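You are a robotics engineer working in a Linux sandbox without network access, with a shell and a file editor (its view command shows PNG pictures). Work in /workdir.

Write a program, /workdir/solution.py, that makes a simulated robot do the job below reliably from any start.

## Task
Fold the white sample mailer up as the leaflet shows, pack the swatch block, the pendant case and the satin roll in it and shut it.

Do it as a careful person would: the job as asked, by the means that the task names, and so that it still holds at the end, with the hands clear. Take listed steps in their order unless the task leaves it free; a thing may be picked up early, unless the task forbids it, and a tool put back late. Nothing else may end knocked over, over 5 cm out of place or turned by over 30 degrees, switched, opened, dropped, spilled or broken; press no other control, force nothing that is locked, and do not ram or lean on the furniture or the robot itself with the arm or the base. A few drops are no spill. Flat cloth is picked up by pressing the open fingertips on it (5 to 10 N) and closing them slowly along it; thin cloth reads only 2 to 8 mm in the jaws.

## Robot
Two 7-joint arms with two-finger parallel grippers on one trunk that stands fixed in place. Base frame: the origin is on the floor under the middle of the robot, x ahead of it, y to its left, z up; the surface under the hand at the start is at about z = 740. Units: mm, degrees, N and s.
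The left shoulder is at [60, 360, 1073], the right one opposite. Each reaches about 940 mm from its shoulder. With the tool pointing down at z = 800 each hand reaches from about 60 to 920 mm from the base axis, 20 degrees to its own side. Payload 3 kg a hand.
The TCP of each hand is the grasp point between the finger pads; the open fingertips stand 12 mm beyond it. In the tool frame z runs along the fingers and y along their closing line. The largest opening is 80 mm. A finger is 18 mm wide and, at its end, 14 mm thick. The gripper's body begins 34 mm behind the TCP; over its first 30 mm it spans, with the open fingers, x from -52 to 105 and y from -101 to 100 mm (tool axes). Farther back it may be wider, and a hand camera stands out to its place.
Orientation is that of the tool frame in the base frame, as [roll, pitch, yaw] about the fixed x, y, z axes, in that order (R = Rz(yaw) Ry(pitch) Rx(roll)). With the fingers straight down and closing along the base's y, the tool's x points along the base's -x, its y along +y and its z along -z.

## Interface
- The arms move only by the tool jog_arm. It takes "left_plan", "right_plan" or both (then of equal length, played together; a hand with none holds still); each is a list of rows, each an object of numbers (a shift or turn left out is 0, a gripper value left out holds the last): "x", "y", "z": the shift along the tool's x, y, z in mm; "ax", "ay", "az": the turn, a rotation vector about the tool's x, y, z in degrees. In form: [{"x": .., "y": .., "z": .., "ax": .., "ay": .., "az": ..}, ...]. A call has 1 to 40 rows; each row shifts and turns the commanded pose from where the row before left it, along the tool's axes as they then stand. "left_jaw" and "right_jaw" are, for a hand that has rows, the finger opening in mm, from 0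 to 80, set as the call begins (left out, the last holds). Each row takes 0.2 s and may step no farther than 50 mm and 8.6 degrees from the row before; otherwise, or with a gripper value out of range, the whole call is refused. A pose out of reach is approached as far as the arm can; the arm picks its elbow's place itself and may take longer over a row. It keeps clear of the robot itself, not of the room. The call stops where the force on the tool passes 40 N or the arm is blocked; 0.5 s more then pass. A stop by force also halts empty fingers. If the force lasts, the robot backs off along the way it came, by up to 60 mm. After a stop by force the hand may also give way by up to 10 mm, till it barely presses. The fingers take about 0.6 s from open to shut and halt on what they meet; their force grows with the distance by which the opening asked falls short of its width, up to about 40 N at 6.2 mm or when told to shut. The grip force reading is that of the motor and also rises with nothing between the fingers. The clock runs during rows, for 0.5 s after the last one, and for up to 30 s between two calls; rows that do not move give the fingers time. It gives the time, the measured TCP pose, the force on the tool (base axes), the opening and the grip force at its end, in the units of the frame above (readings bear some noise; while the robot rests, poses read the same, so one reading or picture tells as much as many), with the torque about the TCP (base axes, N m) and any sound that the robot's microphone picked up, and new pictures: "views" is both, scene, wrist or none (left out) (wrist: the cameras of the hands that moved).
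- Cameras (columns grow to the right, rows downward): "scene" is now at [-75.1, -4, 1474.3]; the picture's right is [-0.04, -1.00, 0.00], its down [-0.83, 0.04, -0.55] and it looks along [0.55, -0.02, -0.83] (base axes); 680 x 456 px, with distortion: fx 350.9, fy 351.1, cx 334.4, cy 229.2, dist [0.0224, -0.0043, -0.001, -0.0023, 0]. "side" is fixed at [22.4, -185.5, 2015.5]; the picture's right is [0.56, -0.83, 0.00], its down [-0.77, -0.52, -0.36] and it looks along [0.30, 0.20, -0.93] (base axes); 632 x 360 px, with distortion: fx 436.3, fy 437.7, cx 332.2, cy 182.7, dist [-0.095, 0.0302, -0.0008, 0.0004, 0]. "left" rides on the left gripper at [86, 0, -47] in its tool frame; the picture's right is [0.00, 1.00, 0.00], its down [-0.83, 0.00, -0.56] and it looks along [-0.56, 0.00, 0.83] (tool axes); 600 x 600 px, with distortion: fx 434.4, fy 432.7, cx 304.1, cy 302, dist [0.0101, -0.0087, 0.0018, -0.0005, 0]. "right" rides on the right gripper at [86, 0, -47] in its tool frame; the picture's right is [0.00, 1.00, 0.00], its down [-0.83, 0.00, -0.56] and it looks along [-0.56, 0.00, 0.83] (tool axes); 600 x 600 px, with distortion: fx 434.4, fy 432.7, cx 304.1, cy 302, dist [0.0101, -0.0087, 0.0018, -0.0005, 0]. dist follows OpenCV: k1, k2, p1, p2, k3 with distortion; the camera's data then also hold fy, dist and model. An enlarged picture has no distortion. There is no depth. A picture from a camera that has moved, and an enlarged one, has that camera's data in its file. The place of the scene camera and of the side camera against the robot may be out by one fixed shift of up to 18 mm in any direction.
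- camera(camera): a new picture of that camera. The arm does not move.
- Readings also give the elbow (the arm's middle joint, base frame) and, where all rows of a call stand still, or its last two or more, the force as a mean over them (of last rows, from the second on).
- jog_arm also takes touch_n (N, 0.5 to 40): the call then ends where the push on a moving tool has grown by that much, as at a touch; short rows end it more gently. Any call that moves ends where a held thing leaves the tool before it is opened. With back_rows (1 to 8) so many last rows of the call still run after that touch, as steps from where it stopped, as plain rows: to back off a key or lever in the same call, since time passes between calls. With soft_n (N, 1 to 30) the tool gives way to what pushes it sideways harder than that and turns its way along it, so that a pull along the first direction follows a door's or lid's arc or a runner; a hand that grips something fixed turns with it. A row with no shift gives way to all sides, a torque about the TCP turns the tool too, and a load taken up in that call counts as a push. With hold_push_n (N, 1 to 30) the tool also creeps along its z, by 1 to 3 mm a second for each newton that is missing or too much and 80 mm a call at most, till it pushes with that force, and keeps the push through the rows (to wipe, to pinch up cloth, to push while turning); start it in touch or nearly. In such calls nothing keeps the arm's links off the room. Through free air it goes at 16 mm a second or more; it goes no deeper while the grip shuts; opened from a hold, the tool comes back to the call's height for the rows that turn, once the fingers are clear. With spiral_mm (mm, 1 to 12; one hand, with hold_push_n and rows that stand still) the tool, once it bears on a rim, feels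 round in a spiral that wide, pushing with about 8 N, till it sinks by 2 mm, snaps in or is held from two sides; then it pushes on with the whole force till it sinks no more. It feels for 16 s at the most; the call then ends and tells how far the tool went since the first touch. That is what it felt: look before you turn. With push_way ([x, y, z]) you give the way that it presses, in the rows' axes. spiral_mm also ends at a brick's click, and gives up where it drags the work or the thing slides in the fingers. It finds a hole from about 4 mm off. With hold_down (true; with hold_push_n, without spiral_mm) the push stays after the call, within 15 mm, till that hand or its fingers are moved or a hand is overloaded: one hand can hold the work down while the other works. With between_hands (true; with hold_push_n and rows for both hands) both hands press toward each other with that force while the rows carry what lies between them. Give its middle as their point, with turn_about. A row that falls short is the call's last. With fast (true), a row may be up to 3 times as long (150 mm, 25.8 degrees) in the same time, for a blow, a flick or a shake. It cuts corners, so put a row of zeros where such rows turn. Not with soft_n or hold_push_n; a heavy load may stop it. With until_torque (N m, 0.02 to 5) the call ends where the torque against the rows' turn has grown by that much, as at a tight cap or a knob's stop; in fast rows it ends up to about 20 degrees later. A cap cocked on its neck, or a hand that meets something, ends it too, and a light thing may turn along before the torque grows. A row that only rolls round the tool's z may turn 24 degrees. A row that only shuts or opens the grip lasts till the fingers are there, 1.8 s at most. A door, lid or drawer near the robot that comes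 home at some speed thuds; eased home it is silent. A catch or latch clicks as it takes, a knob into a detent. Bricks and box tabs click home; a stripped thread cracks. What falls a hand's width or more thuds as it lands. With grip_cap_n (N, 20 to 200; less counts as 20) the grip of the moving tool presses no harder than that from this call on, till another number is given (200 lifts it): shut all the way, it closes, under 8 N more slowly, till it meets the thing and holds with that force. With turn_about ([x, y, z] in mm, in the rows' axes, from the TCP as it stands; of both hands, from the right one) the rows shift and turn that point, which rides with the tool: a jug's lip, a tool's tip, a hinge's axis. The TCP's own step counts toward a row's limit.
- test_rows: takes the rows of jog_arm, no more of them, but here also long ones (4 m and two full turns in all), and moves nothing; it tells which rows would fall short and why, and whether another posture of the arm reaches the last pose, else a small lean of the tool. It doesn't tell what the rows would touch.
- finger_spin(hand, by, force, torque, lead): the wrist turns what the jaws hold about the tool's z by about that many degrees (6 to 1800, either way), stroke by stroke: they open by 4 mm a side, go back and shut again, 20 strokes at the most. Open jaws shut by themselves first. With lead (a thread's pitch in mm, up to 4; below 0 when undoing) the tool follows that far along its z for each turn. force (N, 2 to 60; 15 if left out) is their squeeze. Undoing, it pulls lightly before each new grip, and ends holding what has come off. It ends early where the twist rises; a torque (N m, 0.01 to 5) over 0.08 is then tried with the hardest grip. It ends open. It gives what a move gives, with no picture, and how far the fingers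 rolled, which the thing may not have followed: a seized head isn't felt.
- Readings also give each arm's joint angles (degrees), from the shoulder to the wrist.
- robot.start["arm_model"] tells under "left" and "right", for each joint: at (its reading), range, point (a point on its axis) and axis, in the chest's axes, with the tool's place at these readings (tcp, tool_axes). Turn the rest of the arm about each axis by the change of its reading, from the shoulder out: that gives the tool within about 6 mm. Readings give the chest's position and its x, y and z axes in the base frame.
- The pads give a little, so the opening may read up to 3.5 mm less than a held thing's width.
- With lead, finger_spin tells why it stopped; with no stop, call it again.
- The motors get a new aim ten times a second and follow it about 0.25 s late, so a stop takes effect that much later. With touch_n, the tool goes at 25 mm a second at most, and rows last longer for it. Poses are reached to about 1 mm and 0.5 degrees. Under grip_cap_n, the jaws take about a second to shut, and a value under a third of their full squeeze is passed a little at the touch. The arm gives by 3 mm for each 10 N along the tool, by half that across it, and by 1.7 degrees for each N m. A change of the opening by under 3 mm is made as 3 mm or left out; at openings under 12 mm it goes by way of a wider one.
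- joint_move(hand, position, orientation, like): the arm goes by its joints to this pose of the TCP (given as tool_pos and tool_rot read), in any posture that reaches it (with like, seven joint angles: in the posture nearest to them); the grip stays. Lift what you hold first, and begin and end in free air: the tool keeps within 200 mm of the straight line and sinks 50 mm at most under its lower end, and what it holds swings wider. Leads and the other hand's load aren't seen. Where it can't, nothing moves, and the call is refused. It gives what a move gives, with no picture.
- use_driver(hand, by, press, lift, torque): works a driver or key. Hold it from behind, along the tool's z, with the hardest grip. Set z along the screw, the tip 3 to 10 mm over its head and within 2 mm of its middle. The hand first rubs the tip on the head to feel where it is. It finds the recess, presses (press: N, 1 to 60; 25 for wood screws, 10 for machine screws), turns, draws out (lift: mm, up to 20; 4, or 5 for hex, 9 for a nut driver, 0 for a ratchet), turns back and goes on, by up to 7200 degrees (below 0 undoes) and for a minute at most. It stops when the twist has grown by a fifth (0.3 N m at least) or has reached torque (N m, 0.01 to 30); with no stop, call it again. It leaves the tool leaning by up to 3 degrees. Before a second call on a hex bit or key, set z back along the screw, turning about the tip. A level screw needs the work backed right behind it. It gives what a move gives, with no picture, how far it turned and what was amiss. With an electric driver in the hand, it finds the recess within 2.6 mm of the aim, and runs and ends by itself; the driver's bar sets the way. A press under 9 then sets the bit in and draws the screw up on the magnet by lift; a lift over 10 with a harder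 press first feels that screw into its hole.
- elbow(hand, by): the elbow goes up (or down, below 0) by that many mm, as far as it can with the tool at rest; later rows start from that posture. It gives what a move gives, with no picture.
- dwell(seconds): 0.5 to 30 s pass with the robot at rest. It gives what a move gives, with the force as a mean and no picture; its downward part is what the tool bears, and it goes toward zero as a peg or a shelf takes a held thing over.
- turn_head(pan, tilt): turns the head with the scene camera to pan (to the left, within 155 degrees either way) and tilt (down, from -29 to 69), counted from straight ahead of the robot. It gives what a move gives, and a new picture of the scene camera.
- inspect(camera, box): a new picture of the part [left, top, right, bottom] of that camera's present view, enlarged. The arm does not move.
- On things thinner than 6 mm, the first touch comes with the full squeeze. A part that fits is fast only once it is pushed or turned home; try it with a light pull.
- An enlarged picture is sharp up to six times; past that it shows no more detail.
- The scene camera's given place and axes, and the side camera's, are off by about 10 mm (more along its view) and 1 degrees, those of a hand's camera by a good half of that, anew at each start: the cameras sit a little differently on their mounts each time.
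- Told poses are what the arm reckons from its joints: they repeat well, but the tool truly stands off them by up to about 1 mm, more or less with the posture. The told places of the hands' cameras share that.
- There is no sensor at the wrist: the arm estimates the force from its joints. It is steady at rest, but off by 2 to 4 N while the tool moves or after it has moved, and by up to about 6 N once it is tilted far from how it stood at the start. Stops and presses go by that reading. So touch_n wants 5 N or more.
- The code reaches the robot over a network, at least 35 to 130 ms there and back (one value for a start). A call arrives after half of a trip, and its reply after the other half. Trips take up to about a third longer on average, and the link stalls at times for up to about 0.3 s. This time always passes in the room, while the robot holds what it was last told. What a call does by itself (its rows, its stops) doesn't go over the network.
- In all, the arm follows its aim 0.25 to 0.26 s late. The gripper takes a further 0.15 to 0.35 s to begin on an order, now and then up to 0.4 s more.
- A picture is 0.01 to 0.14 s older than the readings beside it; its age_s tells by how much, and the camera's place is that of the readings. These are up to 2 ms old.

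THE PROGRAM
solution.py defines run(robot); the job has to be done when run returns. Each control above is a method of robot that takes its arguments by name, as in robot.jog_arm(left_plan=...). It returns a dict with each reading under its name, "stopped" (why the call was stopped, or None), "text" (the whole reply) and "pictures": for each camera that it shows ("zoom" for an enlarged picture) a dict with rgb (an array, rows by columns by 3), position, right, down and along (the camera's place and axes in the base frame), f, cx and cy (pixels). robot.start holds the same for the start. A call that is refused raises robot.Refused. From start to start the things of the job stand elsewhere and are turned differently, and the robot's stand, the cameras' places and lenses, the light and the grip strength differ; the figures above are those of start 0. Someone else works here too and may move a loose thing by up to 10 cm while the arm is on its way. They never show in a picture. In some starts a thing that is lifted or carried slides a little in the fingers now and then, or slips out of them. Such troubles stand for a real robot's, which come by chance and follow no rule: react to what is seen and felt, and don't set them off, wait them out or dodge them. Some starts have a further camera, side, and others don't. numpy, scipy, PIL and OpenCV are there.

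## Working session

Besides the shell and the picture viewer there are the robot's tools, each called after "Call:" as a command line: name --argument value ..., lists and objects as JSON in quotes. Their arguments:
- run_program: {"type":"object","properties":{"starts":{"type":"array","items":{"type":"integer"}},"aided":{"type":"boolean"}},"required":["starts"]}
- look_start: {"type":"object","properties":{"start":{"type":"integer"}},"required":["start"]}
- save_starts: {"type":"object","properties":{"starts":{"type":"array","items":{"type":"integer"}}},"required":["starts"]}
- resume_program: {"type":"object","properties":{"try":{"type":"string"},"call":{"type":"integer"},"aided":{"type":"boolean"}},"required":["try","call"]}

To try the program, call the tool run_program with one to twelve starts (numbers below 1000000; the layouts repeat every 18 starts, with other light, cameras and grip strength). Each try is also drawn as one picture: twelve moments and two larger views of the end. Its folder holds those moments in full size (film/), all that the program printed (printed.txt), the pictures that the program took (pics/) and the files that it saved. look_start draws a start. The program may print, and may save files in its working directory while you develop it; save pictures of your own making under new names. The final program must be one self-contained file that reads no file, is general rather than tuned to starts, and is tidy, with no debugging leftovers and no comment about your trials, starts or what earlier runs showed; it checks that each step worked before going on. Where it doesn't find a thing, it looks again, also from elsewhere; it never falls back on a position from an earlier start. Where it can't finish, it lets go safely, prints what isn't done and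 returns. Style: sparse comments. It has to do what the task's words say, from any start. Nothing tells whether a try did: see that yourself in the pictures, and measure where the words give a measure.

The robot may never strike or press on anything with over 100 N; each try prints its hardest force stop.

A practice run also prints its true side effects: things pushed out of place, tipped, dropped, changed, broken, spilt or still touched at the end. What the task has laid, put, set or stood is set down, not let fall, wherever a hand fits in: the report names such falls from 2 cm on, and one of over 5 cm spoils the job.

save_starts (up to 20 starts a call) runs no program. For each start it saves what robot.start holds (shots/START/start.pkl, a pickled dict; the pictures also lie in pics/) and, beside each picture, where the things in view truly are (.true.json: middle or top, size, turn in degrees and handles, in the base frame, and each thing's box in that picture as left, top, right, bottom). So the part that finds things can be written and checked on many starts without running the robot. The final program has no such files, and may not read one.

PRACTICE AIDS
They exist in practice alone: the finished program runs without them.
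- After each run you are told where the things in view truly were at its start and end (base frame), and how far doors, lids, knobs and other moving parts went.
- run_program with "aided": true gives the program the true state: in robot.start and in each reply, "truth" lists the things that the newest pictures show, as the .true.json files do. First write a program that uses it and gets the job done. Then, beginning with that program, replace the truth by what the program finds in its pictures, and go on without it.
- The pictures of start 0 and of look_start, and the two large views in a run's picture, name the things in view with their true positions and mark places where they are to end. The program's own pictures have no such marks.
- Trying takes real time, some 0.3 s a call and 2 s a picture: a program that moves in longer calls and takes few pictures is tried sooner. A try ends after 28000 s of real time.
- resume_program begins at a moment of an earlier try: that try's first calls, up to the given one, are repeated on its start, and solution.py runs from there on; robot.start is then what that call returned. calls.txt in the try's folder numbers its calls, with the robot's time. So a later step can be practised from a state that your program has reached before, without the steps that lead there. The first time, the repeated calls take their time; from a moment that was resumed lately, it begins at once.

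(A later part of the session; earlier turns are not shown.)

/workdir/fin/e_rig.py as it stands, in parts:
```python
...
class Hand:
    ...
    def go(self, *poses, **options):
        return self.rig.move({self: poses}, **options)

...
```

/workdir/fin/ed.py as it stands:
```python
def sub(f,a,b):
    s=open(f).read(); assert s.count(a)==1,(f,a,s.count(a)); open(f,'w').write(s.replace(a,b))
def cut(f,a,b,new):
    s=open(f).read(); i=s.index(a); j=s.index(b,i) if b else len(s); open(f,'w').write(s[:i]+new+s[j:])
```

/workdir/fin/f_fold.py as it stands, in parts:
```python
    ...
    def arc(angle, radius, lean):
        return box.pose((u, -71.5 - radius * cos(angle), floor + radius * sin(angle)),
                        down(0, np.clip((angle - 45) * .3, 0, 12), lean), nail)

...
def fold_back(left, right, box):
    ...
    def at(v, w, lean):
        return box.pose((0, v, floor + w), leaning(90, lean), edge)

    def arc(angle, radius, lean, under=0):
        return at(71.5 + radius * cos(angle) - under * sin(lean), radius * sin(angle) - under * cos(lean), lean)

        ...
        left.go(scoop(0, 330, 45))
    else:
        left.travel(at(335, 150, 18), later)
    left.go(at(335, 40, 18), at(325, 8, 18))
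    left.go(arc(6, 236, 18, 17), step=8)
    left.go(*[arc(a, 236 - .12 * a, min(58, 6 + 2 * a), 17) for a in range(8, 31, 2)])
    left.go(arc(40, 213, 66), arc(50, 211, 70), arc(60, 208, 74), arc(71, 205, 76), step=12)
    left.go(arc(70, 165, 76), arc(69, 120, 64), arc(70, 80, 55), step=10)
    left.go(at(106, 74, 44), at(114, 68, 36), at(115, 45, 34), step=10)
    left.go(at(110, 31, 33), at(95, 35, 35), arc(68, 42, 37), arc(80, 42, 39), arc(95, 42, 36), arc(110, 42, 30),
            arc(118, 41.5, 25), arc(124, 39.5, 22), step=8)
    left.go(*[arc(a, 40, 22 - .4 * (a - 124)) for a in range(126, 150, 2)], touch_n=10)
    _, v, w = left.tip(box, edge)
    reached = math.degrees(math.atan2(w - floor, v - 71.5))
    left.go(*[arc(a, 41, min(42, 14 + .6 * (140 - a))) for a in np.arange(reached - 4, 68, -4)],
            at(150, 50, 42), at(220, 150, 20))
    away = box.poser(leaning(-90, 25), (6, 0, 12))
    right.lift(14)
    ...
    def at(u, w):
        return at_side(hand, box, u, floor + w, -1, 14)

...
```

```bash
cd /workdir/fin; W=200 ./lg 1 .; ls ../runs/129*/pics | grep png
```

```text
== runs/129_start12 121 202.5 s jog_arm
75 > fold_back left right
84 EDGE -1.1
92 16 4 [  0.1 238.5 128.3] [-67.2, 42.5, 52.5, 124.0, 24.8, 66.9, -135.1] [218.0, 566.0, 1272.0]
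93 16 4 [  0.4 210.3 153.4] [-68.8, 41.3, 56.1, 126.4, 28.8, 68.1, -134.6] [211.9, 562.1, 1279.9]
94 16 4 [  0.6 178.3 171.1] [-69.8, 41.4, 59.4, 128.9, 32.9, 68.1, -135.1] [209.9, 561.1, 1281.9]
95 16 4 [  0.5 140.7 184.8] [-69.7, 40.9, 62.9, 131.9, 36.7, 66.2, -135.0] [210.9, 555.1, 1286.9]
96 17 3 [ -0.2 130.7 145.8] [-65.5, 45.6, 58.6, 131.6, 34.9, 62.1, -137.2] [230.0, 564.1, 1263.1]
97 17 3 [  0.1 119.3 103.2] [-59.6, 42.7, 56.5, 134.4, 32.7, 50.3, -136.6] [245.0, 539.0, 1273.9]
98 17 3 [  0.3 105.8  67.5] [-53.1, 41.7, 54.0, 136.7, 31.2, 39.5, -135.1] [260.9, 517.0, 1277.0]
99 18 3 [  0.4 113.   67.5] [-49.1, 34.5, 53.4, 139.4, 29.5, 33.5, -130.2] [253.9, 482.9, 1306.0]
100 18 3 [ -0.2 121.8  62.7] [-44.6, 30.2, 50.8, 141.1, 26.7, 29.0, -126.1] [250.0, 458.0, 1320.0]
101 18 3 [  0.4 123.   39.3] [-40.4, 32.8, 46.8, 140.5, 23.9, 25.3, -124.7] [266.1, 455.9, 1308.0]
102 LEANT ['the left forearm leant on something, up to 14 N']
102 19 8 [  1.5 121.1  28.4] [-38.8, 34.7, 45.4, 140.1, 23.2, 23.3, -124.5] [274.0, 456.9, 1300.1]
106    [50.9, 35.2, None] m [ 0.6 -0.9] [-1.0, -5.0, 23.0] tip [-19.8, -38.3, 6.1] lag [0.3, -0.2, -0.3]
107 LEANT ['the left forearm leant on something, up to 12 N']
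107 19 8 [  0.2 102.7  29.5] [-38.7, 35.6, 47.1, 140.4, 24.2, 22.8, -124.1] [277.2, 456.9, 1297.1]
111    [65.2, 26.2, None] m [ 0.6 -0.9] [-1.0, -4.0, 22.0] tip [-19.9, -38.3, 6.1] lag [0.3, -0.2, -0.3]
112 19 8 [ 0.6 95.2 33.5] [-40.2, 36.4, 48.8, 140.5, 25.1, 23.3, -124.9] [277.0, 461.9, 1295.1]
113 19 8 [ 0.8 87.7 35.7] [-41.2, 37.4, 50.1, 140.5, 26.0, 23.5, -125.5] [278.0, 467.0, 1291.9]
114 19 8 [ 0.9 77.6 36.7] [-38.3, 35.9, 49.7, 141.1, 25.7, 21.5, -123.1] [278.0, 452.1, 1297.8]
115 19 8 [ 1.  67.5 35.1] [-31.0, 32.4, 46.3, 142.1, 24.0, 18.2, -117.4] [277.1, 420.8, 1309.1]
116 19 8 [ 0.8 63.2 33.8] [-23.6, 29.3, 41.5, 142.7, 21.6, 16.1, -111.6] [273.0, 393.8, 1317.9]
117 19 8 [ 0.9 59.9 31.5] [-18.7, 28.1, 38.1, 142.9, 19.6, 14.9, -108.1] [271.0, 378.2, 1321.0]
118 LEANT ['the right forearm leant on something, up to 15 N']
119 LEANT ['the right forearm leant on something, up to 21 N']
120 LEANT ['the right forearm leant on something, up to 19 N']
097_scene.png
129_scene.png
130_right.png
131_scene.png
132_side.png
134_scene.png
135_right.png
136_scene.png
137_side.png
```

```bash
cd /workdir; python3 - <<'EOF'
from PIL import Image
a=Image.open('/workdir/runs/129_start12/pics/129_scene.png'); b=Image.open('/workdir/runs/129_start12/pics/132_side.png')
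o=Image.new('RGB',(1312,456)); o.paste(a,(0,0)); o.paste(b,(680,0)); o.save('/workdir/pics/a.png')
EOF
sed -n 117,121p runs/129_start12/calls.txt
```

```text
117 191.7 s jog_arm
118 194.8 s jog_arm
119 199.9 s jog_arm
120 200.8 s jog_arm
121 202.5 s jog_arm
```

View /workdir/pics/a.png

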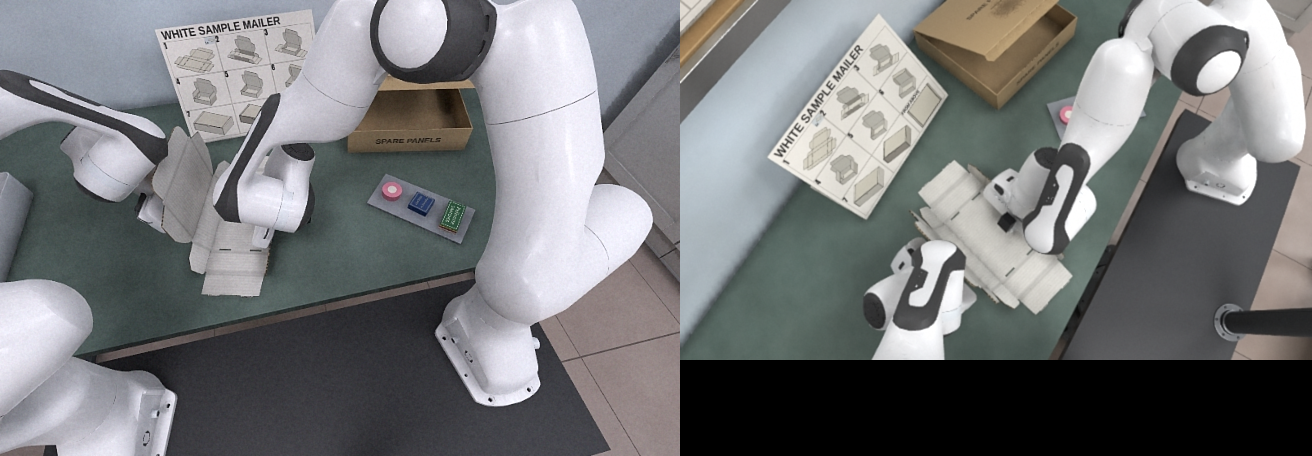

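```bash
cd /workdir/fin; cat > /tmp/e.py <<'EOF'
from ed import *
sub('f_fold.py',"at(114, 68, 36), at(115, 45, 34), step=10)","at(114, 68, 38), at(115, 45, 37), step=10)")
sub('f_fold.py',"left.go(at(110, 31, 33), at(95, 35, 35), arc(68, 42, 37),","left.go(at(108, 35, 36), at(96, 37, 37), arc(68, 42, 38),")
EOF
PYTHONPATH=. python3 /tmp/e.py; ./mk
```

```text
(no output)
```

Call:
run_program --starts '[14,15,16,17,11,12]' --aided true

```text
start 14: the program ran to its end; ended at 919 s after 481 calls; force stops 2, the hardest at 40 N; side effects: none; picture: runs/130_start14/film.png
truly, at the start (base frame, mm): white sample mailer middle [397.0, 158.0, 741.0], turned -80.0 degrees; swatch block middle [416.0, -168.0, 758.0], turned 108.0 degrees; white sample mailer inside top [401.0, 159.0, 743.0], turned -80.0 degrees; pendant case middle [498.0, -146.0, 758.0], turned 101.0 degrees; satin roll middle [580.0, -124.0, 758.0], turned 105.0 degrees; sample board middle [498.0, -146.0, 744.0], turned 105.0 degrees; white sample mailer left lid wing middle [572.0, 306.0, 741.0], turned to 0.0 degrees (shut 90.0, open 0.0); white sample mailer left back ear middle [470.0, 309.0, 741.0], turned to 0.0 degrees (shut 90.0, open 0.0); white sample mailer lid middle [589.0, 191.0, 741.0], turned to 0.0 degrees (shut 90.0, open 0.0); white sample mailer back wall middle [494.0, 175.0, 741.0], turned to -0.0 degrees (shut 90.0, open 0.0); white sample mailer right inner wall middle [430.0, -33.0, 741.0], turned to 0.0 degrees (shut 90.0, open 0.0); white sample mailer tuck flap middle [681.0, 206.0, 741.0], turned to -0.0 degrees (shut 90.0, open 0.0); white sample mailer right wall top middle [425.0, -4.0, 741.0], turned to 0.0 degrees (shut 90.0, open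 0.0); white sample mailer left outer wall middle [375.0, 291.0, 741.0], turned to 0.0 degrees (shut 90.0, open 0.0); white sample mailer right back ear middle [516.0, 39.0, 741.0], turned to 0.0 degrees (shut 90.0, open 0.0); white sample mailer left wall top middle [370.0, 321.0, 741.0], turned to 0.0 degrees (shut 90.0, open 0.0)
truly, at the end (base frame, mm): white sample mailer middle [463.0, 202.0, 741.0], turned -90.0 degrees; swatch block middle [465.0, 245.0, 752.0], turned 180.0 degrees; white sample mailer inside top [467.0, 202.0, 743.0], turned -90.0 degrees; satin roll middle [495.0, 159.0, 752.0], turned 104.0 degrees; white sample mailer left wall top middle [464.0, 307.0, 794.0], turned to 92.7 degrees (shut 90.0, open 0.0); white sample mailer left front ear middle [424.0, 307.0, 767.0], turned to 89.6 degrees (shut 90.0, open 0.0); white sample mailer left outer wall middle [464.0, 310.0, 768.0], turned to 89.5 degrees (shut 90.0, open 0.0); white sample mailer left lid wing middle [462.0, 298.0, 775.0], turned to 93.6 degrees (shut 90.0, open 0.0); white sample mailer left inner wall middle [464.0, 303.0, 768.0], turned to 86.5 degrees (shut 90.0, open 0.0); white sample mailer left back ear middle [503.0, 307.0, 766.0], turned to 89.6 degrees (shut 90.0, open 0.0)
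truly, parts that move: white sample mailer left lid wing turns from 90 (shut) to 0 (open) degrees: 0 at the start, -0.8 to 172 on the way, 93.6 at the end; white sample mailer left back ear turns from 90 (shut) to 0 (open) degrees: 0 at the start, -0.8 to 171.2 on the way, 89.6 at the end; white sample mailer lid turns from 90 (shut) to 0 (open) degrees: 0 at the start, -35.2 to 89.1 on the way, 89.1 at the end; white sample mailer back wall turns from 90 (shut) to 0 (open) degrees: -0 at the start, -0 to 133.6 on the way, 90.8 at the end; white sample mailer right inner wall turns from 90 (shut) to 0 (open) degrees: 0 at the start, 0 to 104.7 on the way, 87.6 at the end; white sample mailer tuck flap turns from 90 (shut) to 0 (open) degrees: -0 at the start, -1.3 to 109.3 on the way, 90.4 at the end; white sample mailer right wall top turns from 90 (shut) to 0 (open) degrees: 0 at the start, 0 to 99.6 on the way, 91.7 at the end; white sample mailer left outer wall turns from 90 (shut) to 0 (open) degrees: 0 at the start, 0 to 90.5 on the way, 89.5 at the end
The mailer is folded, packed and shut.

start 15: the program ran to its end; ended at 880 s after 473 calls; force stops 0; side effects: none; picture: runs/130_start15/film.png
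truly, at the start (base frame, mm): white sample mailer middle [325.0, 29.0, 741.0], turned -87.0 degrees; swatch block middle [280.0, -282.0, 758.0], turned 98.0 degrees; white sample mailer inside top [329.0, 29.0, 743.0], turned -87.0 degrees; pendant case middle [364.0, -275.0, 758.0], turned 91.0 degrees; satin roll middle [449.0, -268.0, 758.0], turned 95.0 degrees; white sample mailer lid middle [519.0, 39.0, 741.0], turned to 0.0 degrees (shut 90.0, open 0.0); white sample mailer tuck flap middle [612.0, 44.0, 741.0], turned to 0.0 degrees (shut 90.0, open 0.0); white sample mailer right lid wing middle [529.0, -77.0, 741.0], turned to 0.0 degrees (shut 90.0, open 0.0); white sample mailer back wall middle [423.0, 34.0, 741.0], turned to -0.0 degrees (shut 90.0, open 0.0); white sample mailer left lid wing middle [516.0, 156.0, 741.0], turned to 0.0 degrees (shut 90.0, open 0.0); sample board middle [364.0, -275.0, 744.0], turned 95.0 degrees; leaflet middle [788.0, 179.0, 873.0], turned -88.0 degrees; white sample mailer right back ear middle [429.0, -103.0, 741.0], turned to 0.0 degrees (shut 90.0, open 0.0); white sample mailer left back ear middle [414.0, 171.0, 741.0], turned to 0.0 degrees (shut 90.0, open 0.0); white sample mailer right inner wall middle [336.0, -165.0, 741.0], turned to 0.0 degrees (shut 90.0, open 0.0); white sample mailer right outer wall middle [332.0, -106.0, 741.0], turned to 0.0 degrees (shut 90.0, open 0.0)
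truly, at the end (base frame, mm): white sample mailer middle [437.0, 208.0, 741.0], turned -94.0 degrees; swatch block middle [442.0, 252.0, 752.0], turned 176.0 degrees; pendant case middle [407.0, 169.0, 752.0], turned 85.0 degrees; satin roll middle [466.0, 164.0, 752.0], turned 124.0 degrees; white sample mailer left wall top middle [445.0, 313.0, 794.0], turned to 92.9 degrees (shut 90.0, open 0.0); orange t-shirt middle [520.0, 818.0, 776.0], its own corners (two of the hem, then the upper outer ends) [[525.0, 739.0, 745.0], [517.0, 811.0, 745.0], [619.0, 868.0, 745.0], [444.0, 763.0, 745.0]], the middle of its top edge [543.0, 902.0, 749.0], 20% lying open; white sample mailer left front ear middle [405.0, 316.0, 767.0], turned to 89.6 degrees (shut 90.0, open 0.0); white sample mailer left outer wall middle [445.0, 316.0, 768.0], turned to 89.5 degrees (shut 90.0, open 0.0); white sample mailer left lid wing middle [442.0, 304.0, 775.0], turned to 93.5 degrees (shut 90.0, open 0.0); white sample mailer left inner wall middle [445.0, 309.0, 768.0], turned to 86.4 degrees (shut 90.0, open 0.0); garment tub middle [530.0, 815.0, 782.0], turned 0.0 degrees; white sample mailer left back ear middle [484.0, 310.0, 766.0], turned to 89.6 degrees (shut 90.0, open 0.0)
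truly, parts that move: white sample mailer lid turns from 90 (shut) to 0 (open) degrees: 0 at the start, -31.6 to 89.2 on the way, 89.2 at the end; white sample mailer tuck flap turns from 90 (shut) to 0 (open) degrees: 0 at the start, -1.7 to 105.1 on the way, 90.4 at the end; white sample mailer right lid wing turns from 90 (shut) to 0 (open) degrees: 0 at the start, -0.1 to 172 on the way, 94.1 at the end; white sample mailer back wall turns from 90 (shut) to 0 (open) degrees: -0 at the start, -0 to 131.9 on the way, 90.8 at the end; white sample mailer left lid wing turns from 90 (shut) to 0 (open) degrees: 0 at the start, 0 to 172 on the way, 93.5 at the end; white sample mailer right back ear turns from 90 (shut) to 0 (open) degrees: 0 at the start, -1.2 to 170 on the way, 89.6 at the end; white sample mailer left back ear turns from 90 (shut) to 0 (open) degrees: 0 at the start, -1.2 to 168.2 on the way, 89.6 at the end; white sample mailer right inner wall turns from 90 (shut) to 0 (open) degrees: 0 at the start, 0 to 109 on the way, 86.1 at the end
Backing out: stopped in row 9 (left hand): the arm was blocked (forearm on something outside); the commanded pose is now the measured one
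The mailer is folded, packed and shut.

start 16: the program ran to its end; ended at 938 s after 506 calls; force stops 1, the hardest at 40 N; side effects: none; picture: runs/130_start16/film.png
truly, at the start (base frame, mm): white sample mailer middle [457.0, 211.0, 741.0], turned -110.0 degrees; swatch block middle [445.0, -101.0, 758.0], turned -11.0 degrees; white sample mailer inside top [460.0, 210.0, 743.0], turned -110.0 degrees; pendant case middle [424.0, -184.0, 758.0], turned -18.0 degrees; satin roll middle [403.0, -266.0, 758.0], turned -14.0 degrees; white sample mailer left back ear middle [595.0, 306.0, 741.0], turned to 0.0 degrees (shut 90.0, open 0.0); white sample mailer left outer wall middle [504.0, 338.0, 741.0], turned to 0.0 degrees (shut 90.0, open 0.0); white sample mailer back wall middle [549.0, 177.0, 741.0], turned to -0.0 degrees (shut 90.0, open 0.0); white sample mailer left wall top middle [514.0, 366.0, 741.0], turned to 0.0 degrees (shut 90.0, open 0.0); white sample mailer left lid wing middle [682.0, 252.0, 741.0], turned to 0.0 degrees (shut 90.0, open 0.0); white sample mailer left inner wall middle [524.0, 394.0, 741.0], turned to 0.0 degrees (shut 90.0, open 0.0); white sample mailer lid middle [639.0, 144.0, 741.0], turned to 0.0 degrees (shut 90.0, open 0.0); white sample mailer left front ear middle [414.0, 373.0, 741.0], turned to -0.0 degrees (shut 90.0, open 0.0); sample board middle [424.0, -184.0, 744.0], turned -14.0 degrees; white sample mailer front wall middle [365.0, 245.0, 741.0], turned to 0.0 degrees (shut 90.0, open 0.0); mailing box lid middle [826.0, -323.0, 900.0], turned to 25.8 degrees (shut 0.0, open 125.0)
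truly, at the end (base frame, mm): white sample mailer middle [462.0, 203.0, 741.0], turned -90.0 degrees; swatch block middle [462.0, 245.0, 752.0], turned 0.0 degrees; white sample mailer inside top [466.0, 202.0, 743.0], turned -90.0 degrees; pendant case middle [431.0, 161.0, 752.0], turned -91.0 degrees; satin roll middle [493.0, 160.0, 752.0], turned 45.0 degrees; white sample mailer left wall top middle [463.0, 308.0, 794.0], turned to 93.4 degrees (shut 90.0, open 0.0); white sample mailer left front ear middle [423.0, 308.0, 767.0], turned to 89.6 degrees (shut 90.0, open 0.0); white sample mailer left outer wall middle [463.0, 311.0, 768.0], turned to 89.5 degrees (shut 90.0, open 0.0); white sample mailer left lid wing middle [461.0, 298.0, 775.0], turned to 94.2 degrees (shut 90.0, open 0.0); white sample mailer left inner wall middle [463.0, 304.0, 768.0], turned to 85.8 degrees (shut 90.0, open 0.0); white sample mailer left back ear middle [502.0, 307.0, 766.0], turned to 89.6 degrees (shut 90.0, open 0.0)
truly, parts that move: white sample mailer left back ear turns from 90 (shut) to 0 (open) degrees: 0 at the start, -1 to 171.7 on the way, 89.6 at the end; white sample mailer left outer wall turns from 90 (shut) to 0 (open) degrees: 0 at the start, 0 to 90.5 on the way, 89.5 at the end; white sample mailer back wall turns from 90 (shut) to 0 (open) degrees: -0 at the start, -0 to 132.8 on the way, 90.8 at the end; white sample mailer left wall top turns from 90 (shut) to 0 (open) degrees: 0 at the start, 0 to 98.7 on the way, 93.4 at the end; white sample mailer left lid wing turns from 90 (shut) to 0 (open) degrees: 0 at the start, 0 to 172 on the way, 94.2 at the end; white sample mailer left inner wall turns from 90 (shut) to 0 (open) degrees: 0 at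 the start, 0 to 107.5 on the way, 85.8 at the end; white sample mailer lid turns from 90 (shut) to 0 (open) degrees: 0 at the start, -30.9 to 89 on the way, 89 at the end; white sample mailer left front ear turns from 90 (shut) to 0 (open) degrees: -0 at the start, -1.2 to 168.2 on the way, 89.6 at the end
Backing out: stopped in row 4 (right hand): the held thing left the tool; the commanded pose is now the measured one
The mailer is folded, packed and shut.

start 17: the program ran to its end; ended at 885 s after 479 calls; force stops 0; side effects: none; picture: runs/130_start17/film.png
truly, at the start (base frame, mm): white sample mailer middle [546.0, 253.0, 741.0], turned -38.0 degrees; swatch block middle [504.0, -56.0, 758.0], turned -5.0 degrees; white sample mailer inside top [548.0, 256.0, 743.0], turned -38.0 degrees; pendant case middle [492.0, -140.0, 758.0], turned -12.0 degrees; satin roll middle [479.0, -225.0, 758.0], turned -8.0 degrees; white sample mailer back wall middle [607.0, 330.0, 741.0], turned to -0.0 degrees (shut 90.0, open 0.0); sample board middle [492.0, -140.0, 744.0], turned -8.0 degrees; white sample mailer lid middle [666.0, 406.0, 741.0], turned to 0.0 degrees (shut 90.0, open 0.0); white sample mailer left back ear middle [498.0, 414.0, 741.0], turned to 0.0 degrees (shut 90.0, open 0.0); white sample mailer left lid wing middle [577.0, 480.0, 741.0], turned to 0.0 degrees (shut 90.0, open 0.0); white sample mailer left outer wall middle [440.0, 336.0, 741.0], turned to 0.0 degrees (shut 90.0, open 0.0); mailing box lid middle [864.0, -320.0, 900.0], turned to 25.6 degrees (shut 0.0, open 125.0); white sample mailer left wall top middle [416.0, 355.0, 741.0], turned to 0.0 degrees (shut 90.0, open 0.0); white sample mailer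 tuck flap middle [724.0, 478.0, 741.0], turned to 0.0 degrees (shut 90.0, open 0.0); white sample mailer right lid wing middle [760.0, 336.0, 741.0], turned to 0.0 degrees (shut 90.0, open 0.0); white sample mailer left inner wall middle [393.0, 373.0, 741.0], turned to 0.0 degrees (shut 90.0, open 0.0)
truly, at the end (base frame, mm): white sample mailer middle [537.0, 193.0, 741.0], turned -96.0 degrees; swatch block middle [544.0, 235.0, 752.0], turned -5.0 degrees; white sample mailer inside top [541.0, 193.0, 743.0], turned -96.0 degrees; pendant case middle [506.0, 153.0, 752.0], turned -96.0 degrees; satin roll middle [565.0, 146.0, 752.0], turned -10.0 degrees; white sample mailer left wall top middle [548.0, 298.0, 794.0], turned to 92.4 degrees (shut 90.0, open 0.0)
truly, parts that move: white sample mailer back wall turns from 90 (shut) to 0 (open) degrees: -0 at the start, -0 to 132.1 on the way, 90.5 at the end; white sample mailer lid turns from 90 (shut) to 0 (open) degrees: 0 at the start, -35.2 to 89.3 on the way, 89.3 at the end; white sample mailer left back ear turns from 90 (shut) to 0 (open) degrees: 0 at the start, -1.1 to 171.4 on the way, 89.6 at the end; white sample mailer left lid wing turns from 90 (shut) to 0 (open) degrees: 0 at the start, -0.1 to 172 on the way, 93.3 at the end; white sample mailer left outer wall turns from 90 (shut) to 0 (open) degrees: 0 at the start, 0 to 90.5 on the way, 89.5 at the end; mailing box lid turns from 0 (shut) to 125 (open) degrees: 25.6 at the start, 25.6 to 25.6 on the way, 25.6 at the end; white sample mailer left wall top turns from 90 (shut) to 0 (open) degrees: 0 at the start, 0 to 99.1 on the way, 92.4 at the end; white sample mailer tuck flap turns from 90 (shut) to 0 (open) degrees: 0 at the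 start, -1.5 to 111.7 on the way, 90.2 at the end
The mailer is folded, packed and shut.

start 11: the program ran to its end; ended at 896 s after 468 calls; force stops 1, the hardest at 40 N; side effects: none; picture: runs/130_start11/film.png
truly, at the start (base frame, mm): white sample mailer middle [411.0, 187.0, 741.0], turned -75.0 degrees; swatch block middle [536.0, -131.0, 758.0], turned -83.0 degrees; white sample mailer inside top [415.0, 188.0, 743.0], turned -75.0 degrees; pendant case middle [451.0, -137.0, 758.0], turned -90.0 degrees; satin roll middle [366.0, -144.0, 758.0], turned -86.0 degrees; white sample mailer back wall middle [506.0, 212.0, 741.0], turned to -0.0 degrees (shut 90.0, open 0.0); white sample mailer lid middle [599.0, 236.0, 741.0], turned to 0.0 degrees (shut 90.0, open 0.0); white sample mailer left back ear middle [470.0, 344.0, 741.0], turned to 0.0 degrees (shut 90.0, open 0.0); white sample mailer left outer wall middle [377.0, 318.0, 741.0], turned to 0.0 degrees (shut 90.0, open 0.0); white sample mailer right back ear middle [539.0, 79.0, 741.0], turned to 0.0 degrees (shut 90.0, open 0.0); white sample mailer right outer wall middle [445.0, 57.0, 741.0], turned to 0.0 degrees (shut 90.0, open 0.0); white sample mailer front wall middle [316.0, 163.0, 741.0], turned to 0.0 degrees (shut 90.0, open 0.0); sample board middle [451.0, -137.0, 744.0], turned -86.0 degrees; white sample mailer left wall top middle [369.0, 347.0, 741.0], turned to 0.0 degrees (shut 90.0, open 0.0); white sample mailer left lid wing middle [573.0, 350.0, 741.0], turned to 0.0 degrees (shut 90.0, open 0.0); white sample mailer right lid wing middle [631.0, 124.0, 741.0], turned to 0.0 degrees (shut 90.0, open 0.0)
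truly, at the end (base frame, mm): white sample mailer middle [469.0, 222.0, 741.0], turned -99.0 degrees; swatch block middle [477.0, 265.0, 752.0], turned -10.0 degrees; pendant case middle [434.0, 187.0, 752.0], turned -100.0 degrees; satin roll middle [493.0, 175.0, 752.0], turned -56.0 degrees; white sample mailer left wall top middle [487.0, 326.0, 794.0], turned to 93.8 degrees (shut 90.0, open 0.0); white sample mailer left front ear middle [447.0, 332.0, 767.0], turned to 89.6 degrees (shut 90.0, open 0.0); white sample mailer left outer wall middle [487.0, 329.0, 768.0], turned to 89.5 degrees (shut 90.0, open 0.0); white sample mailer left lid wing middle [483.0, 317.0, 775.0], turned to 92.9 degrees (shut 90.0, open 0.0); white sample mailer left inner wall middle [486.0, 322.0, 768.0], turned to 85.4 degrees (shut 90.0, open 0.0); white sample mailer left back ear middle [525.0, 320.0, 766.0], turned to 89.6 degrees (shut 90.0, open 0.0)
truly, parts that move: white sample mailer back wall turns from 90 (shut) to 0 (open) degrees: -0 at the start, -0 to 132.3 on the way, 90.9 at the end; white sample mailer lid turns from 90 (shut) to 0 (open) degrees: 0 at the start, -36 to 89 on the way, 89 at the end; white sample mailer left back ear turns from 90 (shut) to 0 (open) degrees: 0 at the start, -1 to 169.7 on the way, 89.6 at the end; white sample mailer left outer wall turns from 90 (shut) to 0 (open) degrees: 0 at the start, 0 to 90.5 on the way, 89.5 at the end; white sample mailer right back ear turns from 90 (shut) to 0 (open) degrees: 0 at the start, -1 to 170.4 on the way, 89.6 at the end; white sample mailer right outer wall turns from 90 (shut) to 0 (open) degrees: 0 at the start, -0.1 to 90.6 on the way, 89.5 at the end; white sample mailer front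 wall turns from 90 (shut) to 0 (open) degrees: 0 at the start, 0 to 134.3 on the way, 89.5 at the end; white sample mailer left wall top turns from 90 (shut) to 0 (open) degrees: 0 at the start, -0.1 to 99.5 on the way, 93.8 at the end
The mailer is folded, packed and shut.

start 12: the program ran to its end; ended at 927 s after 479 calls; force stops 0; side effects: none; picture: runs/130_start12/film.png
truly, at the start (base frame, mm): white sample mailer middle [392.0, 53.0, 741.0], turned -113.0 degrees; swatch block middle [328.0, -416.0, 758.0], turned 140.0 degrees; white sample mailer inside top [395.0, 51.0, 743.0], turned -113.0 degrees; pendant case middle [385.0, -353.0, 758.0], turned 133.0 degrees; satin roll middle [443.0, -291.0, 758.0], turned 137.0 degrees; white sample mailer back wall middle [482.0, 15.0, 741.0], turned to -0.0 degrees (shut 90.0, open 0.0); white sample mailer lid middle [571.0, -23.0, 741.0], turned to 0.0 degrees (shut 90.0, open 0.0); white sample mailer right back ear middle [428.0, -111.0, 741.0], turned to 0.0 degrees (shut 90.0, open 0.0); white sample mailer right lid wing middle [528.0, -131.0, 741.0], turned to 0.0 degrees (shut 90.0, open 0.0); white sample mailer right outer wall middle [339.0, -71.0, 741.0], turned to 0.0 degrees (shut 90.0, open 0.0); white sample mailer left back ear middle [534.0, 141.0, 741.0], turned to 0.0 degrees (shut 90.0, open 0.0); white sample mailer left lid wing middle [619.0, 83.0, 741.0], turned to 0.0 degrees (shut 90.0, open 0.0); white sample mailer tuck flap middle [656.0, -59.0, 741.0], turned to 0.0 degrees (shut 90.0, open 0.0); white sample mailer right wall top middle [327.0, -99.0, 741.0], turned to 0.0 degrees (shut 90.0, open 0.0); sample board middle [385.0, -353.0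, 744.0], turned 137.0 degrees; white sample mailer right inner wall middle [316.0, -126.0, 741.0], turned to 0.0 degrees (shut 90.0, open 0.0)
truly, at the end (base frame, mm): white sample mailer middle [465.0, 240.0, 741.0], turned -91.0 degrees; swatch block middle [466.0, 285.0, 752.0], turned -1.0 degrees; white sample mailer inside top [469.0, 240.0, 743.0], turned -91.0 degrees; pendant case middle [435.0, 201.0, 752.0], turned -2.0 degrees; white sample mailer left wall top middle [467.0, 345.0, 794.0], turned to 92.7 degrees (shut 90.0, open 0.0); orange t-shirt middle [520.0, 768.0, 776.0], its own corners (two of the hem, then the upper outer ends) [[525.0, 689.0, 745.0], [517.0, 761.0, 745.0], [619.0, 818.0, 745.0], [444.0, 713.0, 745.0]], the middle of its top edge [543.0, 852.0, 749.0], 20% lying open; white sample mailer left front ear middle [428.0, 346.0, 767.0], turned to 89.6 degrees (shut 90.0, open 0.0); garment tub middle [530.0, 765.0, 782.0], turned 0.0 degrees; white sample mailer left outer wall middle [467.0, 349.0, 768.0], turned to 89.5 degrees (shut 90.0, open 0.0); white sample mailer left lid wing middle [465.0, 336.0, 775.0], turned to 93.0 degrees (shut 90.0, open 0.0); white sample mailer left inner wall middle [467.0, 342.0, 768.0], turned to 86.6 degrees (shut 90.0, open 0.0); sample board middle [385.0, -353.0, 744.0], turned 137.0 degrees; white sample mailer left back ear middle [507.0, 344.0, 766.0], turned to 89.6 degrees (shut 90.0, open 0.0)
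truly, parts that move: white sample mailer back wall turns from 90 (shut) to 0 (open) degrees: -0 at the start, -0 to 134.7 on the way, 90.8 at the end; white sample mailer lid turns from 90 (shut) to 0 (open) degrees: 0 at the start, -34.2 to 89.3 on the way, 89.3 at the end; white sample mailer right back ear turns from 90 (shut) to 0 (open) degrees: 0 at the start, -1.2 to 171.2 on the way, 89.6 at the end; white sample mailer right lid wing turns from 90 (shut) to 0 (open) degrees: 0 at the start, -0.1 to 172 on the way, 92.4 at the end; white sample mailer right outer wall turns from 90 (shut) to 0 (open) degrees: 0 at the start, -0.1 to 90.6 on the way, 89.5 at the end; white sample mailer left back ear turns from 90 (shut) to 0 (open) degrees: 0 at the start, -1.2 to 171 on the way, 89.6 at the end; white sample mailer left lid wing turns from 90 (shut) to 0 (open) degrees: 0 at the start, 0 to 172 on the way, 93 at the end; white sample mailer tuck flap turns from 90 (shut) to 0 (open) degrees: 0 at the start, -1.2 to 104.7 on the way, 90.2 at the end
The mailer is folded, packed and shut.
```

```bash
cd /workdir/fin; W=170 ./lg 6 'STOP|PRINT|LEANT|SHORT|REFUSED|GRIP|PIN'
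```

```text
== runs/130_start11 468 895.4 s joint_move
95 LEANT ['the left forearm leant on something, up to 4 N']
161 PIN 80/69.8 80/67.9 79/61.3 71/59.4 65/58.1 58/56.7 52/55.3 49/54.6 45/53.4 40/51.8 36/50.6 36/50.4
210 STOP stopped in row 1 (right hand): the held thing left the tool; the commanded pose is now the
213 STOP stopped in row 2 (left hand): the force on the tool passed its limit at 40 N (the readings
295 GRIP swatch right 98 0 0 61 -5 room 2.1
319 GRIP pendan right 182 0 0 68 0 room 8.0
344 GRIP satin  right 141 12 0 68 0 room 8.0
468 PRINT The mailer is folded, packed and shut.
== runs/130_start12 479 926.6 s joint_move
95 LEANT ['the left forearm leant on something, up to 13 N']
96 LEANT ['the right forearm leant on something, up to 5 N']
97 LEANT ['the right forearm leant on something, up to 7 N']
98 LEANT ['the right forearm leant on something, up to 6 N']
160 PIN 80/69.5 80/67.5 79/60.6 72/58.5 64/57.0 58/55.6 52/53.7 48/52.6 44/51.7 40/50.4 40/50.2
306 GRIP swatch right 321 12 0 61 0 room 7.4
330 GRIP pendan right 314 12 0 68 0 room 8.0
354 GRIP satin  right 120 12 0 68 0 room 8.0
463 STOP stopped in row 7 (left hand): the held thing left the tool; the commanded pose is now the 
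479 PRINT The mailer is folded, packed and shut.
== runs/130_start14 481 918.6 s joint_move
94 LEANT ['the left forearm leant on something, up to 7 N']
159 PIN 80/70.2 80/67.8 79/60.5 72/58.8 65/57.2 58/55.6 52/54.0 49/53.0 44/51.7 41/50.5 40/50.3
209 STOP stopped in row 4 (left hand): the force on the tool passed its limit at 40 N (the readings
277 STOP stopped in row 1 (left hand): the force on the tool passed its limit at 40 N (the readings
308 GRIP swatch right 108 0 0 61 -5 room 8.0
332 GRIP pendan right 184 0 0 68 0 room 8.0
356 GRIP satin  right 180 12 0 68 0 room 8.0
467 STOP stopped in row 4 (left hand): the held thing left the tool; the commanded pose is now the 
481 PRINT The mailer is folded, packed and shut.
== runs/130_start15 473 879.7 s joint_move
92 LEANT ['the left forearm leant on something, up to 7 N']
93 STOP stopped in row 9 (left hand): the arm was blocked (forearm on something outside); the comm
93 LEANT ['the left forearm leant on something, up to 24 N']
93 PRINT Backing out: stopped in row 9 (left hand): the arm was blocked (forearm on something outside); the commanded pose is now the measured one
94 LEANT ['the right forearm leant on something, up to 6 N']
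169 PIN 80/69.7 80/68.9 80/62.4 70/60.0 64/58.4 57/56.9 51/55.1 47/53.6 43/52.5 39/50.9 39/50.8
300 GRIP swatch left 97 0 0 61 -5 room 8.0
324 GRIP pendan left 180 0 0 68 0 room 8.0
348 GRIP satin  right 146 12 0 68 0 room 8.0
459 STOP stopped in row 3 (left hand): the held thing left the tool; the commanded pose is now the 
473 PRINT The mailer is folded, packed and shut.
== runs/130_start16 506 937.7 s joint_move
97 LEANT ['the left forearm leant on something, up to 7 N']
163 PIN 80/69.9 80/68.0 80/61.7 71/59.1 65/57.7 58/57.0 53/55.6 48/54.5 45/53.6 40/52.7 37/51.5 37/51.5
213 STOP stopped in row 3 (left hand): the force on the tool passed its limit at 40 N (the readings
311 GRIP swatch right 167 0 0 61 0 room 8.0
323 STOP stopped in row 4 (right hand): the held thing left the tool; the commanded pose is now the
323 PRINT Backing out: stopped in row 4 (right hand): the held thing left the tool; the commanded pose is now the measured one
331 GRIP swatch right 174 0 0 61 5 room 6.4
355 GRIP pendan right 252 0 0 68 0 room 8.0
379 GRIP satin  right 120 12 0 68 0 room 8.0
492 STOP stopped in row 3 (left hand): the held thing left the tool; the commanded pose is now the 
506 PRINT The mailer is folded, packed and shut.
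== runs/130_start17 479 885.1 s joint_move
94 LEANT ['the left forearm leant on something, up to 9 N']
159 PIN 80/69.9 80/67.8 79/60.6 71/59.1 64/57.3 58/56.1 52/54.6 49/53.6 45/51.8 39/50.2 39/50.2
305 GRIP swatch right 178 0 0 61 0 room 8.0
329 GRIP pendan right 259 0 0 68 0 room 8.0
354 GRIP satin  right 175 12 0 68 0 room 8.0
465 STOP stopped in row 4 (left hand): the held thing left the tool; the commanded pose is now the 
479 PRINT The mailer is folded, packed and shut.
```

```bash
cd /workdir/fin; ls -la; cat mk; wc -l *.py
```

```text
total 224
drwxr-xr-x 2 agent agent  4096 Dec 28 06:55 .
drwxr-xr-x 9 agent agent  4096 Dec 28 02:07 ..
-rw-r--r-- 1 agent agent  9104 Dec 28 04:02 a_geom.py
-rw-r--r-- 1 agent agent  4329 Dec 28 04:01 b_arm.py
-rw-r--r-- 1 agent agent 14173 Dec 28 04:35 c_see.py
-rw-r--r-- 1 agent agent  6417 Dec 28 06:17 d_item.py
-rw-r--r-- 1 agent agent 10072 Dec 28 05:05 e_rig.py
-rw-r--r-- 1 agent agent   235 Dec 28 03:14 ed.py
-rw-r--r-- 1 agent agent 20889 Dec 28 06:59 f_fold.py
-rw-r--r-- 1 agent agent  4062 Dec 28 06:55 g_pack.py
-rw-r--r-- 1 agent agent 19515 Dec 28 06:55 h_job.py
-rwxr-xr-x 1 agent agent   161 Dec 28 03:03 lg
-rwxr-xr-x 1 agent agent  1117 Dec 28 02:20 mk
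-rw-r--r-- 1 agent agent   582 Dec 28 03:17 t1.py
-rw-r--r-- 1 agent agent   675 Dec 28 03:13 t10.py
-rw-r--r-- 1 agent agent   556 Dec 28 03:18 t11.py
-rw-r--r-- 1 agent agent   879 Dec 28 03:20 t12.py
-rw-r--r-- 1 agent agent   513 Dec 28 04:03 t13.py
-rw-r--r-- 1 agent agent  1233 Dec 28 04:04 t14.py
-rw-r--r-- 1 agent agent   604 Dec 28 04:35 t15.py
-rw-r--r-- 1 agent agent   690 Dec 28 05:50 t16.py
-rw-r--r-- 1 agent agent  1644 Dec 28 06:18 t17.py
-rw-r--r-- 1 agent agent   632 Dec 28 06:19 t18.py
-rw-r--r-- 1 agent agent   627 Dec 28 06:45 t19.py
-rw-r--r-- 1 agent agent  1133 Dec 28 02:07 t2.py
-rw-r--r-- 1 agent agent   640 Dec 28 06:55 t20.py
-rw-r--r-- 1 agent agent  1941 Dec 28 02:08 t3.py
-rw-r--r-- 1 agent agent  2154 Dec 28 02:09 t4.py
-rw-r--r-- 1 agent agent  1176 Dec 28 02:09 t5.py
-rw-r--r-- 1 agent agent  1613 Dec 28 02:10 t6.py
-rw-r--r-- 1 agent agent   780 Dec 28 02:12 t7.py
-rw-r--r-- 1 agent agent  2152 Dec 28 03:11 t8.py
-rw-r--r-- 1 agent agent   992 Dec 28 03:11 t9.py
-rw-r--r-- 1 agent agent  3028 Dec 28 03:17 tv.py
-rw-r--r-- 1 agent agent  2788 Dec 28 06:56 x1.py
-rw-r--r-- 1 agent agent  2141 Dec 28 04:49 x_common.py
-rw-r--r-- 1 agent agent  7306 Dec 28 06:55 z_dev.py
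#!/usr/bin/env python3
# mk final | mk [last=STEP] [run=DIR at=NAME[:k] first=STEP] [extra=file]
import sys,json,glob,pickle,py_compile
F='/workdir/fin/'; src=''.join(open(f).read() for f in sorted(glob.glob(F+'[a-h]_*.py')))
if sys.argv[1:]!=['final']:
    a=dict(x.split('=') for x in sys.argv[1:]); state=None; call=0; model=None
    if 'run' in a:
        name,_,k=a['at'].partition(':'); d=glob.glob('/workdir/runs/'+a['run']+'*')[0]
        L=[l.split(' ',2) for l in open(d+'/states.txt') if l.split(' ',2)[1]==name][int(k or 0)]
        call=int(L[0]); state=json.loads(L[2]); a.setdefault('first',name if 'extra' not in a else None); print('resume',d.split('/')[-1],call)
        model=pickle.load(open('/workdir/shots/0/start.pkl','rb'))['arm_model']; model=json.loads(json.dumps(model,default=lambda x:x.tolist()))
    src+=open(F+'z_dev.py').read()+f"\nSTATE={state!r}\nCALL={call}\nMODEL={model!r}\nFIRST={a.get('first')!r}\nLAST={a.get('last')!r}\n"
    if 'extra' in a: src+=open(F+a['extra']).read()
open('/workdir/solution.py','w').write(src); py_compile.compile('/workdir/solution.py',doraise=True)
   261 a_geom.py
    88 b_arm.py
   274 c_see.py
   121 d_item.py
   229 e_rig.py
     4 ed.py
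   477 f_fold.py
    89 g_pack.py
   437 h_job.py
     7 t1.py
    11 t10.py
    10 t11.py
    10 t12.py
    12 t13.py
    17 t14.py
     7 t15.py
    13 t16.py
    31 t17.py
     9 t18.py
     9 t19.py
    19 t2.py
    13 t20.py
    24 t3.py
    30 t4.py
    18 t5.py
    20 t6.py
    12 t7.py
    44 t8.py
    23 t9.py
    43 tv.py
    60 x1.py
    46 x_common.py
   124 z_dev.py
  2592 total
```

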